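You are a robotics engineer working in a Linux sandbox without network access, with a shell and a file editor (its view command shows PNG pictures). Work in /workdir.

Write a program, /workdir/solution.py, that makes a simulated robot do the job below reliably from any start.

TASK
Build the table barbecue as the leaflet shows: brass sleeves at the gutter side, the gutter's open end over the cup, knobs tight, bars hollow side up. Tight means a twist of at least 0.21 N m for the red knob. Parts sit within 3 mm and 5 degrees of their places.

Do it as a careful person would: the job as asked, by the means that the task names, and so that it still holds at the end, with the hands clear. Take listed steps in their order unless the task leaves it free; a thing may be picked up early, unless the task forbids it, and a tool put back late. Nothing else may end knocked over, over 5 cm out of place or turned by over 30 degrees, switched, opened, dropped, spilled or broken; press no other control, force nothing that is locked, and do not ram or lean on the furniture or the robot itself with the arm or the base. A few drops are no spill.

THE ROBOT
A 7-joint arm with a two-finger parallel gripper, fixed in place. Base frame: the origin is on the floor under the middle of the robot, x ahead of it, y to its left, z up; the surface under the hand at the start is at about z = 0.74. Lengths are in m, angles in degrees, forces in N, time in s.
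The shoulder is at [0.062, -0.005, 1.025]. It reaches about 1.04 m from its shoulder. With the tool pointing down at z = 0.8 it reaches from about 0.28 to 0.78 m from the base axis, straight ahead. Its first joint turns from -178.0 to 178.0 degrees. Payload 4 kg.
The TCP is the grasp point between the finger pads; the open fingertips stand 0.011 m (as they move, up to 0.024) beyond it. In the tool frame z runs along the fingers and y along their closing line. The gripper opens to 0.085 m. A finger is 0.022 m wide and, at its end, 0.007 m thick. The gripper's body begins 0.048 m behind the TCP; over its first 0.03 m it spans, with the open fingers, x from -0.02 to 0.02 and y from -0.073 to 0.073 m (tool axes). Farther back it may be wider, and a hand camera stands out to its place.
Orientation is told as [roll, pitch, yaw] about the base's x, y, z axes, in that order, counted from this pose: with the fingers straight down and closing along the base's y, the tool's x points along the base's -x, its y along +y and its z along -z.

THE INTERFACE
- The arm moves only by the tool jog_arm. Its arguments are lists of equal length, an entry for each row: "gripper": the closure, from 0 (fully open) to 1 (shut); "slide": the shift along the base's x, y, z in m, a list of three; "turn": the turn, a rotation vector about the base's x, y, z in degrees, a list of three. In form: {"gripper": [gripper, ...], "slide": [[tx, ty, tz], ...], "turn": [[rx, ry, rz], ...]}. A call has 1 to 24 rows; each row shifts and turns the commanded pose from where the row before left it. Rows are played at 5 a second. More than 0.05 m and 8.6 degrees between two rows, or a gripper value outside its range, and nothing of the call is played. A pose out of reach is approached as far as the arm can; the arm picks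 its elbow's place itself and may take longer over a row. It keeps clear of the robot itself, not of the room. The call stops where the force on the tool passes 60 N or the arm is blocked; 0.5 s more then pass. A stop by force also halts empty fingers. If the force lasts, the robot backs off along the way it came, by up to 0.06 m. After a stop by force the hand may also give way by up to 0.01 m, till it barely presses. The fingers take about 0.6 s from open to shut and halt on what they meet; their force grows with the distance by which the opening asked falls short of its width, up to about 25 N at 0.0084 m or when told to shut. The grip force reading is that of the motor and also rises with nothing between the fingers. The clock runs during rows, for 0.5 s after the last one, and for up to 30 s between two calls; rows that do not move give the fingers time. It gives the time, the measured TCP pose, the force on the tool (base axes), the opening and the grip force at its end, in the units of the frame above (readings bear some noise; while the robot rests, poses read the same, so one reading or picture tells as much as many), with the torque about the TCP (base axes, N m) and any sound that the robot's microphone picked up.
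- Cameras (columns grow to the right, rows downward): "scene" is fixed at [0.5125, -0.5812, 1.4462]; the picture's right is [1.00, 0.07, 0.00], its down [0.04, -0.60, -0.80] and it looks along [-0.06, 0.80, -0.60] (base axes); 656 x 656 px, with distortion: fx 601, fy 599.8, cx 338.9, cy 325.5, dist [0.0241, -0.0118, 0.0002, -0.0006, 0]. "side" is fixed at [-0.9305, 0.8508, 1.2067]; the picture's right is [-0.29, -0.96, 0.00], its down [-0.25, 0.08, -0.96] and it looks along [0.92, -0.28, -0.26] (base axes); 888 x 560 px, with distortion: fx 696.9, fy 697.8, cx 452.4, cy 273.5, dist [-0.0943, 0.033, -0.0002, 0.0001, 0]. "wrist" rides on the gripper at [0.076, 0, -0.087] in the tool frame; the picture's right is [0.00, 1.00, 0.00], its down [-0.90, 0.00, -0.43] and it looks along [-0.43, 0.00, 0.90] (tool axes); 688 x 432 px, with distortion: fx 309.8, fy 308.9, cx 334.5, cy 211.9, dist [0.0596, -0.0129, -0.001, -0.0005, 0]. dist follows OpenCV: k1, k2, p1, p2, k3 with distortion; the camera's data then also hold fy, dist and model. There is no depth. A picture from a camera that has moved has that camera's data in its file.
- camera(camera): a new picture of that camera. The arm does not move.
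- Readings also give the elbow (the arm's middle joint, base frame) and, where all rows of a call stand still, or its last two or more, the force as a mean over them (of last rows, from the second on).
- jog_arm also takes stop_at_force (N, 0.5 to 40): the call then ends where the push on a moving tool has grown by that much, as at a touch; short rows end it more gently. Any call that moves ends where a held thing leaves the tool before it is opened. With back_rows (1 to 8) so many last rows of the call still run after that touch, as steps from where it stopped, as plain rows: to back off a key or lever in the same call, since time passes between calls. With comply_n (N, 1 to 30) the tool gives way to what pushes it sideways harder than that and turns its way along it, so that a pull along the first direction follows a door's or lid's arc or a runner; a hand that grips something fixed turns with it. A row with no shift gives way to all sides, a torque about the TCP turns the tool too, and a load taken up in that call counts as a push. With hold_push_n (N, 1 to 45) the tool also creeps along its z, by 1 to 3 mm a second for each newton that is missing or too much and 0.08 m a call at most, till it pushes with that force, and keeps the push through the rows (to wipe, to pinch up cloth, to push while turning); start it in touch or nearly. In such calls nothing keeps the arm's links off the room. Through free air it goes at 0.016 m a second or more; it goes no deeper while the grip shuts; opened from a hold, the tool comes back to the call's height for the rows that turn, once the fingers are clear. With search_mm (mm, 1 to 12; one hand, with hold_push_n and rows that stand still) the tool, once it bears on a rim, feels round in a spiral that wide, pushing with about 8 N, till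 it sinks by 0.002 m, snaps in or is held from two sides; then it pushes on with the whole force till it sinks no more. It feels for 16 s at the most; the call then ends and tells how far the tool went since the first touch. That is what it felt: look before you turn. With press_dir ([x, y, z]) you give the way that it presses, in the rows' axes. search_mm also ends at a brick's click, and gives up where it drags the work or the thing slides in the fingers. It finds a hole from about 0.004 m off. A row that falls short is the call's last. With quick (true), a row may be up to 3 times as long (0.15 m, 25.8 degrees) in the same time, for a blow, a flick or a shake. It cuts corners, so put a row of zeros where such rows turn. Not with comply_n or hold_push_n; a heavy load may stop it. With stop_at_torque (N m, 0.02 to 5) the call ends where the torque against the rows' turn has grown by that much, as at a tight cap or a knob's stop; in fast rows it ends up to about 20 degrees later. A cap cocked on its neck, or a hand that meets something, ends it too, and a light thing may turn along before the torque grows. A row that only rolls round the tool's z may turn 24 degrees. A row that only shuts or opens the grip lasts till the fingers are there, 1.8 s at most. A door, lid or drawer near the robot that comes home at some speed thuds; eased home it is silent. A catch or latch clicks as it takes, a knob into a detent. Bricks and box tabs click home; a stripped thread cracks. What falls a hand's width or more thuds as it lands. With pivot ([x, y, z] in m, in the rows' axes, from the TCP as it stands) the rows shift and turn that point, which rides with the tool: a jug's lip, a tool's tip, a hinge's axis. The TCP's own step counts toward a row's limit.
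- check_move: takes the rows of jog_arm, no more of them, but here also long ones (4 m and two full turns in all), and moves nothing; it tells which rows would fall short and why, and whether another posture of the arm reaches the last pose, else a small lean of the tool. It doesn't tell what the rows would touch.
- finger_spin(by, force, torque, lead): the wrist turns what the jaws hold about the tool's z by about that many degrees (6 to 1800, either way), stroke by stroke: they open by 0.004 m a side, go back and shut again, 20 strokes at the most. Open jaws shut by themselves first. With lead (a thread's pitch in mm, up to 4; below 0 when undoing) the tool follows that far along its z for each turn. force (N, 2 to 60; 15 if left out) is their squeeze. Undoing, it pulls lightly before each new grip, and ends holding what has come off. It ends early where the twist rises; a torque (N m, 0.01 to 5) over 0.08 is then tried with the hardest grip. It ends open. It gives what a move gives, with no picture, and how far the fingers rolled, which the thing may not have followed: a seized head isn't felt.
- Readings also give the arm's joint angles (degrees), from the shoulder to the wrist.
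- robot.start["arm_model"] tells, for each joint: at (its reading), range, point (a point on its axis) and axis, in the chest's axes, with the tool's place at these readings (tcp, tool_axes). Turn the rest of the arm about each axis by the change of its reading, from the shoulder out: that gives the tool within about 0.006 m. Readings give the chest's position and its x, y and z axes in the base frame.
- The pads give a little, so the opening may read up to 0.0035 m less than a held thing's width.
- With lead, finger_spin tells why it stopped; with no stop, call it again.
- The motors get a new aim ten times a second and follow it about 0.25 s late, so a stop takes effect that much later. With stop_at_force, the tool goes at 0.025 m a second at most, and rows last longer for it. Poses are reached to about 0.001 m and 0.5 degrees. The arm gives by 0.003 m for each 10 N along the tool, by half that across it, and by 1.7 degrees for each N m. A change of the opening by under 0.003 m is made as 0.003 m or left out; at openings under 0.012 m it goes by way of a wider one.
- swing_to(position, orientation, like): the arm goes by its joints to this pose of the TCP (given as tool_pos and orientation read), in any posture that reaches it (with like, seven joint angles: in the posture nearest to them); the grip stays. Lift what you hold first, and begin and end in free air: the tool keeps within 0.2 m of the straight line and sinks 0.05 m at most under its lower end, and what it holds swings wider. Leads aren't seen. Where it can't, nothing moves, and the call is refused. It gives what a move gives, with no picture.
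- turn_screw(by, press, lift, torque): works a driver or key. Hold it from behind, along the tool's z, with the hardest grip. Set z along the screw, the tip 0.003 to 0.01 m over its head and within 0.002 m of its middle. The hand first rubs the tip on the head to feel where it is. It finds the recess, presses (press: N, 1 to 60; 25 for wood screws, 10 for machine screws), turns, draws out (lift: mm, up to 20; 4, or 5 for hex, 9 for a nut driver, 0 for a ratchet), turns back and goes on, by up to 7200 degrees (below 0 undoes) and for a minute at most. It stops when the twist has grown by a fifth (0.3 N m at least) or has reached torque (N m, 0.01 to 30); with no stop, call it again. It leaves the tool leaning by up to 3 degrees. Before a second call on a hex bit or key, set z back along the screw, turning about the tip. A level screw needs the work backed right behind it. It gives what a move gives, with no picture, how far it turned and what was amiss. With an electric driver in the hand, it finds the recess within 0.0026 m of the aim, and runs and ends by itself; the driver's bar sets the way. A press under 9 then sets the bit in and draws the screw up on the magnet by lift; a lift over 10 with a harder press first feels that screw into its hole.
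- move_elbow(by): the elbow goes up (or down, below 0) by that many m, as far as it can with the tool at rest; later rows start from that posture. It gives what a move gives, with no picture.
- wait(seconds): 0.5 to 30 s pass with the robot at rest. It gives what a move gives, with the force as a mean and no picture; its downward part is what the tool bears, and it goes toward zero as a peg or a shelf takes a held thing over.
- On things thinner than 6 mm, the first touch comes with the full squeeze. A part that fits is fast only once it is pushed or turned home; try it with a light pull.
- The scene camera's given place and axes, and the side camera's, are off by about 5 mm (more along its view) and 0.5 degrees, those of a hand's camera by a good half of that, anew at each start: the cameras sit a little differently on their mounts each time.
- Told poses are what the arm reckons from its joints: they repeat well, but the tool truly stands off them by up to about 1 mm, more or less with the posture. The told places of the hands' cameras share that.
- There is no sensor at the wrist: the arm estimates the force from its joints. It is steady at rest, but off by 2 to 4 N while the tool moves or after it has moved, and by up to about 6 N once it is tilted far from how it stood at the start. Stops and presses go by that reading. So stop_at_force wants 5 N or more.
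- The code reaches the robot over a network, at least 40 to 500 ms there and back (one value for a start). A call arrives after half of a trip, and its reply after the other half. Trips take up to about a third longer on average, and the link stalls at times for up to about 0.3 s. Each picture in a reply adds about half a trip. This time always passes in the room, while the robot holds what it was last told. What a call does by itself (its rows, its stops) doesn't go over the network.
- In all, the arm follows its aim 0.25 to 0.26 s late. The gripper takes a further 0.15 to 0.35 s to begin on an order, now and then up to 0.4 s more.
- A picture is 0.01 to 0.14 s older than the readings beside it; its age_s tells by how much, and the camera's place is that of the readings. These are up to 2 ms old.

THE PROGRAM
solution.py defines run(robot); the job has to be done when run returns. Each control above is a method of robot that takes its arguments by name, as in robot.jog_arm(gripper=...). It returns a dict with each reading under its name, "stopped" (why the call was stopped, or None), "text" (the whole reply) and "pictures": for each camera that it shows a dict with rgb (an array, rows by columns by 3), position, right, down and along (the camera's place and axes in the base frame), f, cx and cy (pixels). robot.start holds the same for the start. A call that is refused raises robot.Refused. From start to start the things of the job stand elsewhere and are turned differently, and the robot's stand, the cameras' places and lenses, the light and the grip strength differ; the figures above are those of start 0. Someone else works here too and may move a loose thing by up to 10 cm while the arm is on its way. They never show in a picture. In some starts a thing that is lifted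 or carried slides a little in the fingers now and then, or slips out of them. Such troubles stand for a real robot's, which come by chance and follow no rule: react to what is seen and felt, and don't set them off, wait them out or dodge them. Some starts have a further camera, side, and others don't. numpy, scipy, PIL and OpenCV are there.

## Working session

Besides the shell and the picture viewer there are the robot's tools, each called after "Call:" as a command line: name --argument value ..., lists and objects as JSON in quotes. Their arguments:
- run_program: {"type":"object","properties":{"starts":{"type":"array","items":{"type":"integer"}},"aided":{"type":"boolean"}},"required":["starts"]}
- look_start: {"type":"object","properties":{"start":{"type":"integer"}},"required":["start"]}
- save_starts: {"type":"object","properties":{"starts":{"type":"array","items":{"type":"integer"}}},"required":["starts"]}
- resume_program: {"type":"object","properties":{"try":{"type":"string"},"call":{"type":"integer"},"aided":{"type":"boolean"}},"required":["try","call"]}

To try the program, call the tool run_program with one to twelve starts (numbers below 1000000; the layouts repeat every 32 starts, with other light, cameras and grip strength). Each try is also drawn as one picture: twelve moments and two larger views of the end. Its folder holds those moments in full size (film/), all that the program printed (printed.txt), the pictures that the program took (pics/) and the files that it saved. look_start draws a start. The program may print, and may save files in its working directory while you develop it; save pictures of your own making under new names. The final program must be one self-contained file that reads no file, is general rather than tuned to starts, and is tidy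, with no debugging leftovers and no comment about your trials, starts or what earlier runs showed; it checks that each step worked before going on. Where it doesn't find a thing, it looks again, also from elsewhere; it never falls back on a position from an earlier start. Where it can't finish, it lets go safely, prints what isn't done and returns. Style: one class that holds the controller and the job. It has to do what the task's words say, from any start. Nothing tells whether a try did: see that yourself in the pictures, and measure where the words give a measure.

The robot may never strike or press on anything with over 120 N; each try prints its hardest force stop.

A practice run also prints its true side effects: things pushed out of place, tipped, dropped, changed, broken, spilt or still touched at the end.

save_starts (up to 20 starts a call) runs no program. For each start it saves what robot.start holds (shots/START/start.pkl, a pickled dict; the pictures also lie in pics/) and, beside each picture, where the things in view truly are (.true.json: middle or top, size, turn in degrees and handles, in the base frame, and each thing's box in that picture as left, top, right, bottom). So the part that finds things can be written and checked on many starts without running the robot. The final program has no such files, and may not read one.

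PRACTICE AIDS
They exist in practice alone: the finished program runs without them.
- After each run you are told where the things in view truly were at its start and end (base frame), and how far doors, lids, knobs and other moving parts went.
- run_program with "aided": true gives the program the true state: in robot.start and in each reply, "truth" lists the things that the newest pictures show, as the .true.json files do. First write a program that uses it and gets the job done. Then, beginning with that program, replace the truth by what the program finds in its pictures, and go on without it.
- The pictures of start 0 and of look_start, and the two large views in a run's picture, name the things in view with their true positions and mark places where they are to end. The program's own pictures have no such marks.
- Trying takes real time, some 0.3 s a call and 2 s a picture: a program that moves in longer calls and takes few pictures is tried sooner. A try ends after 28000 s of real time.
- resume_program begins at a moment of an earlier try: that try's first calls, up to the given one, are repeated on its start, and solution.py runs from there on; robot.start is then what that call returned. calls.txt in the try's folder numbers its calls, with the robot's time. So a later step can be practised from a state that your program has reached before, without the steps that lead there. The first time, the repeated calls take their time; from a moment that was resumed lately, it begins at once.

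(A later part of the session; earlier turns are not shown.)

View /workdir/runs/039_start13/film.png

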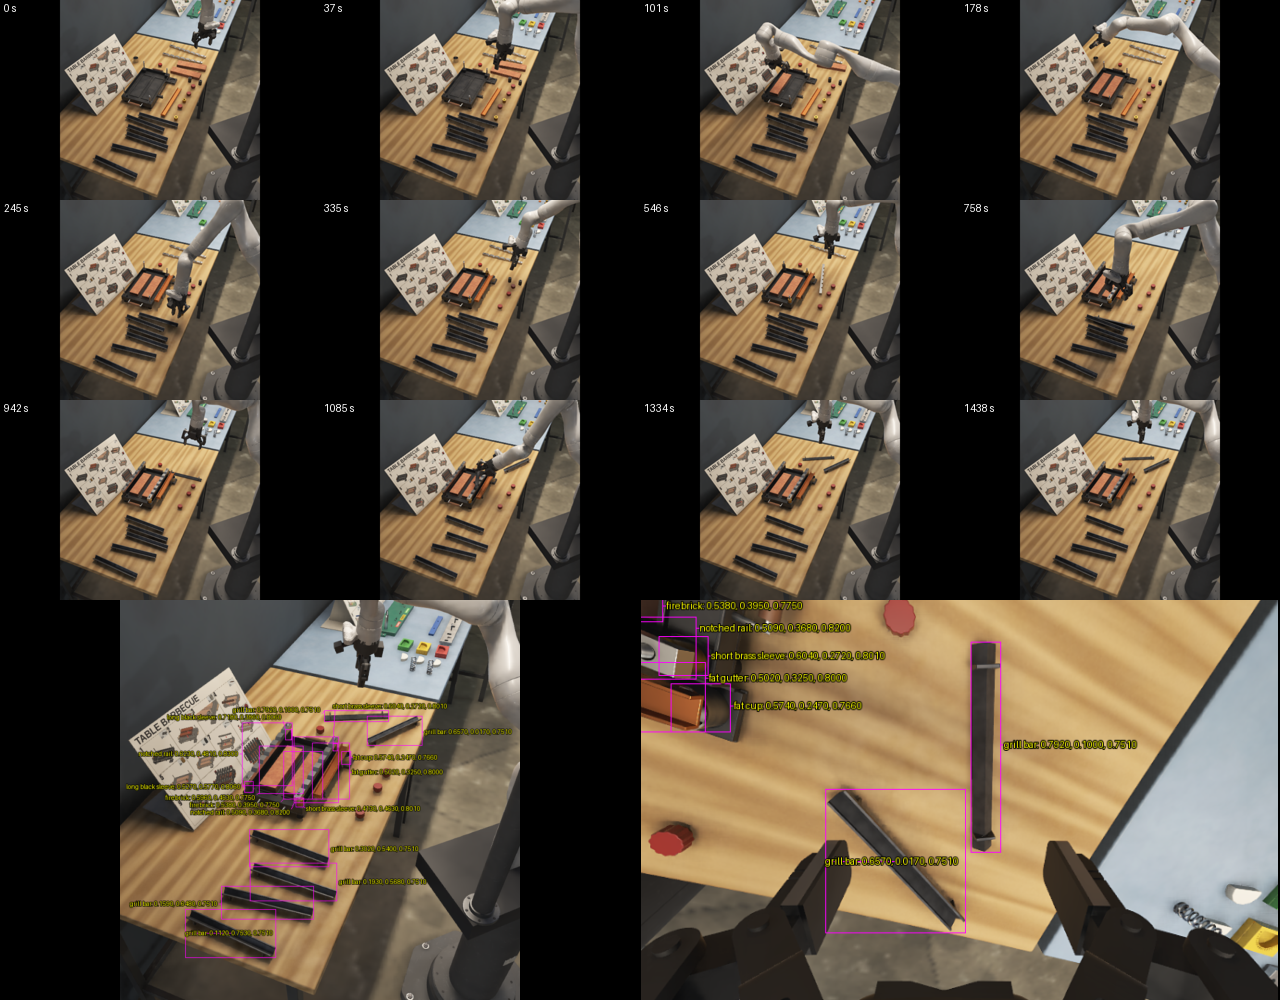

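```bash
cd /workdir; wc -l src/*.py; cat src/00_head.py src/10_shapes.py src/15_models.py
```

```text
   123 src/00_head.py
   136 src/10_shapes.py
    61 src/15_models.py
   168 src/20_camera.py
   219 src/30_find.py
   251 src/40_arm.py
   208 src/50_survey.py
   300 src/60_plan.py
   241 src/70_handle.py
    91 src/80_knobs.py
   125 src/90_job.py
  1923 total
"""Builds the table barbecue as its leaflet shows."""
import itertools
import math
from types import SimpleNamespace as Obj

import cv2
import numpy as np
from scipy.spatial import ConvexHull
from scipy.spatial.transform import Rotation as Rot

MM = 0.001
DEG = math.pi / 180
UP = np.array([0.0, 0.0, 1.0])
TABLE = 0.74
MOUNT_SPREAD = (3 * MM, 3 * MM, 6 * MM) + (0.4 * DEG,) * 3
FINGERS_DOWN = np.diag([-1.0, 1.0, -1.0])
FULL_OPENING = 0.085
UPPER_ARM, FOREARM, HAND_LENGTH = 0.4208, 0.3143, 0.3095
STRETCH = (0.26, 0.725)
WRIST_TURN = 150 * DEG
CELL = 2.5 * MM
CLEAR_FIT = 0.62

# Colours as log(red / green) and log(green / blue), counted from the table's wood, with their spread.
TINTS = {'wood': ((0.0, 0.0), 0.045), 'grey': ((-0.19, -0.35), 0.09), 'clay': ((0.16, -0.08), 0.045),
         'red': ((0.7, -0.3), 0.17), 'copper': ((0.27, 0.18), 0.1), 'brass': ((0.03, 0.32), 0.1)}

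# For each kind: how many there are, its colour, its footprint, two heights at which it fills that footprint,
# how far over its foot the fingertips stay (all in mm), and the pitch of the hand that suits it (degrees).
KINDS = {
    'base': Obj(count=1, tint='grey', size=(300, 190), levels=(22, 46), round=False),
    'brick': Obj(count=2, tint='clay', size=(200, 55), levels=(2, 20), round=False, tips=7, pitch=20),
    'gutter': Obj(count=1, tint='copper', size=(250, 26), levels=(8, 18), round=False, tips=5, pitch=20),
    'bar': Obj(count=6, tint='grey', size=(230, 24), levels=(15, 21), round=False, tips=9, pitch=20),
    'rail': Obj(count=2, tint='grey', size=(300, 18), levels=(3, 11), round=False, tips=2.5, pitch=10),
    'knob': Obj(count=4, tint='red', size=(28, 28), levels=(7, 20), round=True, tips=4, pitch=10),
    'cup': Obj(count=1, tint='grey', size=(35, 35), levels=(32, 34), round=True, tips=11, pitch=10),
    'brass sleeve': Obj(count=2, tint='brass', size=(21, 21), levels=(5, 20), round=True, tips=4, pitch=10),
    'black sleeve': Obj(count=2, tint='grey', size=(21, 21), levels=(5, 30), round=True, tips=9, pitch=10)}

# For the kinds that can topple: the height of their middle (mm), and the tilts (degrees) at which they come to rest.
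WAISTS = {'knob': 14.3, 'cup': 17, 'brass sleeve': 11, 'black sleeve': 16,
          'gutter': 13, 'bar': 13.6, 'rail': 8, 'brick': 11}
TILTS = {'knob': (0, 51, 90, 180), 'cup': (0, 90), 'brass sleeve': (0, 90), 'black sleeve': (0, 90),
         'gutter': (0, 90, 180), 'bar': (0, 90, 180), 'rail': (0, 90, 180)}

# How far (degrees) a long part that has fallen may lie rolled over, and how many edge samples it takes to believe it.
ROLLS = dict.fromkeys(('gutter', 'rail', 'bar'), (0, -90, 90, 180, -45, 45)) | {'brick': (0, -15, 15)}
LONG_PROOF = 280

# For a long part at a tilt: the width by which it is gripped, the height of the fingertips (mm),
# and how far (degrees) it has to be rolled to fall on by itself.
SIDE_GRIPS = {('bar', 90): (16, 1, 60), ('gutter', 90): (14, 12, 55), ('rail', 90): (16, 12, 55),
              ('bar', 180): (24, 1, 72), ('gutter', 180): (26, 7, 70), ('rail', 180): (18, 11, 60)}

# Where (mm from its middle) a long part can be gripped.
SHIFTS = (0, 40, -40, 80, -80)

# Where a long part passes on its way in from the end of the base: x, y (mm, in the base's frame) and its turn (degrees).
BETWEEN_POSTS = ((330, -100, -25), (135, -10, -8), (0, 0, 0))
GATES = {'brick': BETWEEN_POSTS, 'rail': BETWEEN_POSTS, 'bar': ((240, 0, 0), (135, 0, 0))}

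# The leaflet's steps. Places are in mm in the base's frame: x towards the cup's end, y away from the gutter's side.
# Each has the height over it at which the part meets what holds it.
STEPS = ([('brick', (0, y, 24.3), 5) for y in (40.4, -40.4)]
         + [('cup', (131.6, -120, 9), 6.5), ('gutter', (0, -116, 50), 6)]
         + [('brass sleeve', (x, -80, 50), 48) for x in (-135, 135)]
         + [('black sleeve', (x, 80, 50), 58) for x in (-135, 135)]
         + [('rail', (0, 80, 82), 26), ('rail', (0, -80, 72), 26)]
         + [('knob', (x, y, z), 10) for y, z in ((80, 98), (-80, 88)) for x in (-135, 135)]
         + [('bar', (x, 0, 79.3), 9) for x in range(100, -101, -40)])
BAR_SLOPE = math.atan2(10, 160)
ON_POSTS = ('brass sleeve', 'black sleeve', 'rail', 'knob')
MOST_ROLL = {'brick': 10, 'rail': 20}
THREAD_LEAD = 1.25 * MM / (2 * math.pi)
THREAD_LENGTH = 8 * MM
RIDGE = 30 * DEG
TIGHT = 0.21
KNOB_GRIP = 27
KNOB_ROOM = 0.04


def wrap(angle):
    return (angle + math.pi) % (2 * math.pi) - math.pi


def first(plans):
    return next(filter(None, plans), None)


class Barbecue:
    """The controller and the job."""

    def __init__(self, robot):
        self.robot = robot
        start = robot.start
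        model = start['arm_model']
        self.shoulder = np.array(start['chest position']) + [model['point'][0][0], model['point'][0][1], 0]
        self.aim, self.bias, self.sightings = None, np.zeros(3), []
        self.note(start)
        self.closure = 0.0
        self.mount, self.mount_error = np.eye(4), np.eye(4)
        self.mount = np.linalg.inv(self.tool) @ self.view_of(start['pictures']['wrist']).told
        self.hands, self.wood = {}, {}
        self.make_shapes()
        self.base = self.leaflet = self.table = None
        self.parts, self.held, self.failed_grips = [], None, []
        self.steps = [Obj(number=number, kind=kind, local=self.place_pose(kind, place), entry=entry * MM,
                          listed=True, slack=False) for number, (kind, place, entry) in enumerate(STEPS, 1)]

    trace = False  # dev
    def tell(self, kind): pass  # dev
    def after(self, step, done): pass  # dev

    def log(self, *words):  # dev
        text = ' '.join('%.3f' % w if isinstance(w, (float, np.floating)) else str(w) for w in words)  # dev
        open('log.txt', 'a').write('%6.1f %s\n' % (self.state['time'], text))  # dev
  # dev
    def show(self, T, frame=None):  # dev
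        frame = frame if frame is not None else self.base.pose if self.base is not None else np.eye(4)  # dev
        L = np.linalg.inv(frame) @ T  # dev
        return '[%.1f %.1f %.1f | %.2f %.2f %.2f]' % (*L[:3, 3] / MM, *Rot.from_matrix(L[:3, :3]).as_euler('xyz', degrees=True))  # dev

    # ------------------------------------------------------------------ shapes

    @staticmethod
    def pose(position=(0, 0, 0), yaw=0.0, turn=None):
        """A 4 x 4 pose from a position and either a yaw (rad) or a rotation matrix."""
        T = np.eye(4)
        T[:3, :3] = Rot.from_euler('z', yaw).as_matrix() if turn is None else turn
        T[:3, 3] = position
        return T

    @staticmethod
    def apply(T, points):
        return np.asarray(points, float) @ T[:3, :3].T + T[:3, 3]

    @staticmethod
    def yaw_of(T):
        return math.atan2(T[1, 0], T[0, 0])

    def grounded(self, T):
        """A pose, set level on the table."""
        return self.pose([*T[:2, 3], TABLE], self.yaw_of(T))

    @staticmethod
    def angle_between(A, B):
        """The angle (degrees) between the rotations of two poses."""
        return math.degrees(Rot.from_matrix(A[:3, :3] @ B[:3, :3].T).magnitude())

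    @staticmethod
    def prism(axis, outline, start, end):
        """A convex outline (mm, in the two other axes) drawn out along an axis."""
        outline = np.array(outline, float)
        ends = [np.insert(outline, axis, a, axis=1) * MM for a in (start, end)]
        edges = list(zip(*ends))
        for ring in ends:
            edges += zip(ring, np.roll(ring, 1, axis=0))
        corners = np.vstack(ends)
        planes = np.unique(ConvexHull(corners).equations.round(7), axis=0)
        return Obj(corners=corners, planes=planes, edges=edges, rod=None)

    def box(self, x0, x1, y0, y1, z0, z1):
        return self.prism(2, [(x0, y0), (x1, y0), (x1, y1), (x0, y1)], z0, z1)

    def rod(self, x, y, radius, z0, z1):
        """An upright cylinder (mm)."""
        a = np.arange(20) * math.pi / 10
        solid = self.prism(2, np.c_[x + radius * np.cos(a), y + radius * np.sin(a)], z0, z1)
        solid.edges, solid.rod = [], np.array([x, y, radius, z0, z1]) * MM
        return solid

    def shape(self, solids, rings=(), step=3.0, filler=()):
        """Samples the creases and rims of a union of solids.

        Rings (x, y, radius, z) are the rims of holes; filler solids take up room but show no edges.
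        """
        rods = [s.rod for s in solids if s.rod is not None]
        points, tangents, lines = [], [], []
        for a, b in (edge for s in solids for edge in s.edges):
            length = np.linalg.norm(b - a)
            n = max(1, round(length / (step * MM)))
            points.append(a + np.outer((np.arange(n) + 0.5) / n, b - a))
            tangents.append(np.tile((b - a) / length, (n, 1)))
        circles = [(x, y, r, z) for x, y, r, z0, z1 in rods for z in (z0, z1)]
        for x, y, r, z in circles + [np.array(ring) * MM for ring in rings]:
            n = max(16, round(2 * math.pi * r / (step * MM)))
            a = np.arange(n) * 2 * math.pi / n
            points.append(np.c_[x + r * np.cos(a), y + r * np.sin(a), np.full(n, z)])
            tangents.append(np.c_[-np.sin(a), np.cos(a), np.zeros(n)])
        lines = np.concatenate([np.full(len(p), i) for i, p in enumerate(points)])
        points, tangents = np.vstack(points), np.vstack(tangents)
        keep = self.is_crease(solids, points, tangents) | (lines > lines.max() - len(circles) - len(rings))
        solids = solids + list(filler)
        corners = np.vstack([s.corners for s in solids])
        low, high = corners.min(0), corners.max(0)
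        return Obj(solids=solids, rods=rods, step=step * MM, points=points[keep], tangents=tangents[keep],
                   lines=lines[keep], low=low, high=high, skin=np.vstack([points, corners]),
                   hull=solids if len(solids) < 3 else [self.box(*np.c_[low, high].ravel() / MM)])

    @staticmethod
    def is_crease(solids, points, tangents):
        """False for samples that lie inside the union or on a flat joint of two solids."""
        u = np.cross(tangents, [0.31, 0.57, 0.76])
        u /= np.linalg.norm(u, axis=1, keepdims=True)
        a = np.arange(24) * math.pi / 12
        around = points[:, None] + 0.3 * MM * (u[:, None] * np.cos(a)[:, None]
                                               + np.cross(tangents, u)[:, None] * np.sin(a)[:, None])
        inside = np.zeros(around.shape[:2], bool)
        for s in solids:
            inside |= (around @ s.planes[:, :3].T + s.planes[:, 3]).max(-1) < 1e-6
        count = inside.sum(1)
        return (count < 11) | ((count > 13) & (count < 22))

    @staticmethod
    def hidden(solids, points, eye):
        """True where a solid lies between a point and the eye (all in one frame)."""
        out = np.zeros(len(points), bool)
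        rays = eye - points
        first = 0.3 * MM / np.linalg.norm(rays, axis=1)
        for s in solids:
            height = points @ s.planes[:, :3].T + s.planes[:, 3] + 0.15 * MM
            slope = rays @ s.planes[:, :3].T
            slope[np.abs(slope) < 1e-12] = 1e-12
            t = -height / slope
            enter = np.maximum(np.where(slope < 0, t, 0).max(1), first)
            out |= enter < np.where(slope > 0, t, 1).min(1)
        return out

    def contour(self, shape, eye):
        """The edge samples of a shape that an eye (in the shape's frame) sees, with the rods' flanks."""
        points, tangents, lines = [shape.points], [shape.tangents], [shape.lines]
        for x, y, r, z0, z1 in shape.rods:
            way = math.atan2(eye[1] - y, eye[0] - x)
            far = math.hypot(eye[0] - x, eye[1] - y)
            if far > 1.2 * r:
                z = np.arange(z0 + shape.step / 2, z1, shape.step)
                for a in (way - math.acos(r / far), way + math.acos(r / far)):
                    points.append(np.c_[np.full((len(z), 2), (x + r * math.cos(a), y + r * math.sin(a))), z])
                    tangents.append(np.tile(UP, (len(z), 1)))
                    lines.append(np.full(len(z), -1))
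        points, tangents, lines = np.vstack(points), np.vstack(tangents), np.concatenate(lines)
        seen = ~self.hidden(shape.solids, points, eye)
        return points[seen], tangents[seen], lines[seen]

    def clearance(self, shape, T, things, table=True):
        """About the least distance (m, 0.02 at most) from a shape at pose T to the table and to things."""
        least = min(0.02, self.apply(T, shape.skin)[:, 2].min() - TABLE) if table else 0.02
        for thing in things:
            other, between = self.shapes[thing.kind], np.linalg.inv(thing.pose) @ T
            for points, body in ((self.apply(between, shape.skin), other),
                                 (self.apply(np.linalg.inv(between), other.skin), shape)):
                points = points[((points > body.low - 0.02) & (points < body.high + 0.02)).all(1)]
                if not len(points):
                    break
                for s in body.solids:
                    least = min(least, (points @ s.planes[:, :3].T + s.planes[:, 3]).max(1).min())
        return least

    def make_shapes(self):
        """The parts and the base in mm: x runs along a thing, z up from its foot."""
        box, rod, prism = self.box, self.rod, self.prism
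        base = [box(-149.8, 149.8, -94.8, 94.8, 20, 25), box(107.4, 156.6, -142.5, -97, 9, 15.5),
                box(107.4, 156.6, -145, -95, 5, 9)]
        rail, bar, gutter = [], [], [box(-125, 125, -10, 10, 6, 8.5), box(-125, -122.5, -10, 10, 6, 20)]
        for s in (-1, 1):
            base += [box(-149.8, 149.8, 92 * s, 94.8 * s, 25, 47.8), box(147 * s, 149.8 * s, -94.8, 94.8, 25, 47.8),
                     box(-101.5, 101.5, 7.4 * s, 11.2 * s, 25, 29.5), box(-101.5, 101.5, 69.5 * s, 73.3 * s, 25, 29.5),
                     box(65.2 * s, 74.8 * s, -134.8, -94.8, 40.5, 48), box(65.2 * s, 74.8 * s, -132, -100, 48, 55),
                     box(65.2 * s, 74.8 * s, -132, -130, 55, 60.5), box(65.2 * s, 74.8 * s, -102, -100, 55, 60.5)]
            bar += [prism(0, [(0, 5.3), (12 * s, 17.2), (9.5 * s, 18.1), (0, 9)], -115, 115),
                    prism(0, [(12 * s, 17.2), (12 * s, 22), (9.5 * s, 22), (9.5 * s, 18.1)], -115, 115)]
            gutter += [box(-125, 125, 10 * s, 12.9 * s, 6, 20), box(77 * s, 80 * s, -11, 11, 0, 6)]
            rail += [prism(1, [(100 * s, 0), (150 * s, 0), (150 * s, 16), (109 * s, 16), (100 * s, 7)], -9, 9)]
            for t in (-1, 1):
                base += [box(123 * s, 147 * s, 68 * t, 92 * t, 25, 50), rod(135 * s, 80 * t, 3.8, 50, 103 + 5 * t),
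                         box(101.5 * s, 105.3 * s, 7.4 * t, 73.3 * t, 25, 29.5)]
                bar += [prism(0, [(0, 0), (11.8 * s, 0), (11.8 * s, 17), (0, 5.3)], 92.8 * t, 96.6 * t)]
        rail += [prism(1, [(x, 0), (x + 40, 0), (x + 40, 7), (x + 31, 16), (x + 9, 16), (x, 7)], -9, 9)
                 for x in range(-100, 100, 40)]
        angle, radius = np.arange(48) * math.pi / 24 + RIDGE / 2, np.tile([14.1, 13.0, 12.85, 13.0], 12)
        knob = prism(2, np.c_[radius * np.cos(angle), radius * np.sin(angle)], 7, 21.7)
        knob.edges, knob.planes = knob.edges[:48:4] + knob.edges[48:], rod(0, 0, 12.55, 7, 21.7).planes
        self.shapes = {
            'base': self.shape(base, [(131.6, -120, 18.8, 15.5)], 4.0,
                               [box(152 * s, 178 * s, -42, 42, 31, 45) for s in (-1, 1)]),
            'leaflet': self.shape([prism(0, [(0, 1), (139, 263), (139.5, 262.7), (0.5, 0.7)], -210, 210)], step=8.0,
                                  filler=[prism(0, [(3, 1), (139, 255), (200, 1)], -208, 208)]),
            'brick': self.shape([box(-100, 100, -27.3, 27.3, 0.5, 21.6)]),
            'cup': self.shape([rod(0, 0, 17.5, 1, 34)], [(0, 0, 15.8, 34)], 2.0),
            'gutter': self.shape(gutter),
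            'brass sleeve': self.shape([rod(0, 0, 10.45, 0, 22)], [(0, 0, 4.4, 22)], 1.5),
            'black sleeve': self.shape([rod(0, 0, 10.45, 0, 32)], [(0, 0, 4.4, 32)], 1.5),
            'rail': self.shape(rail, [(x, 0, 4.65, 16) for x in (-135, 135)]),
            'knob': self.shape([knob, rod(0, 0, 8.7, 0, 7)], [(0, 0, 4.2, 0)], 2.0),
            'bar': self.shape(bar)}

    @staticmethod
    def tip_length(width):
        """How far the fingertips stand beyond the TCP at an opening."""
        return math.sqrt(0.057 ** 2 - (width / 2 - 0.0057) ** 2) - 0.0329

    def hand_shape(self, width):
        """The hand at an opening, in the tool frame; its cover is what it hides from its own camera."""
        key = round(width / MM)
        if key not in self.hands:
            w, tip = key / 2, self.tip_length(key * MM) / MM
            links = [(11, [(w, tip), (w + 7.5, tip), (w + 16, tip - 36), (w, tip - 39)]),
                     (14, [(w + 3, tip - 38), (w + 19, tip - 32), (w + 44, tip - 58), (w + 3, tip - 62)]),
                     (20, [(w + 3, tip - 50), (w + 18, tip - 50), (22, -100), (7, -100)]),
                     (10, [(w + 28, tip - 48), (w + 42, tip - 50), (80, -100), (30, -100)])]
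            solids = [self.prism(0, np.array(outline) * (s, 1), -half, half)
                      for half, outline in links for s in (-1, 1)]
            solids.append(self.box(-20, 20, -40, 40, -100, -53))
            body = [self.rod(0, 0, 43, -250, -85), self.box(55, 108, -20, 20, -125, -72),
                    self.box(-62, -38, -20, 20, -120, -78), self.box(40, 88, -48, 48, -175, -125)]
            self.hands[key] = self.shape(solids + body, step=5.0)
            self.hands[key].cover = solids
        return self.hands[key]
```

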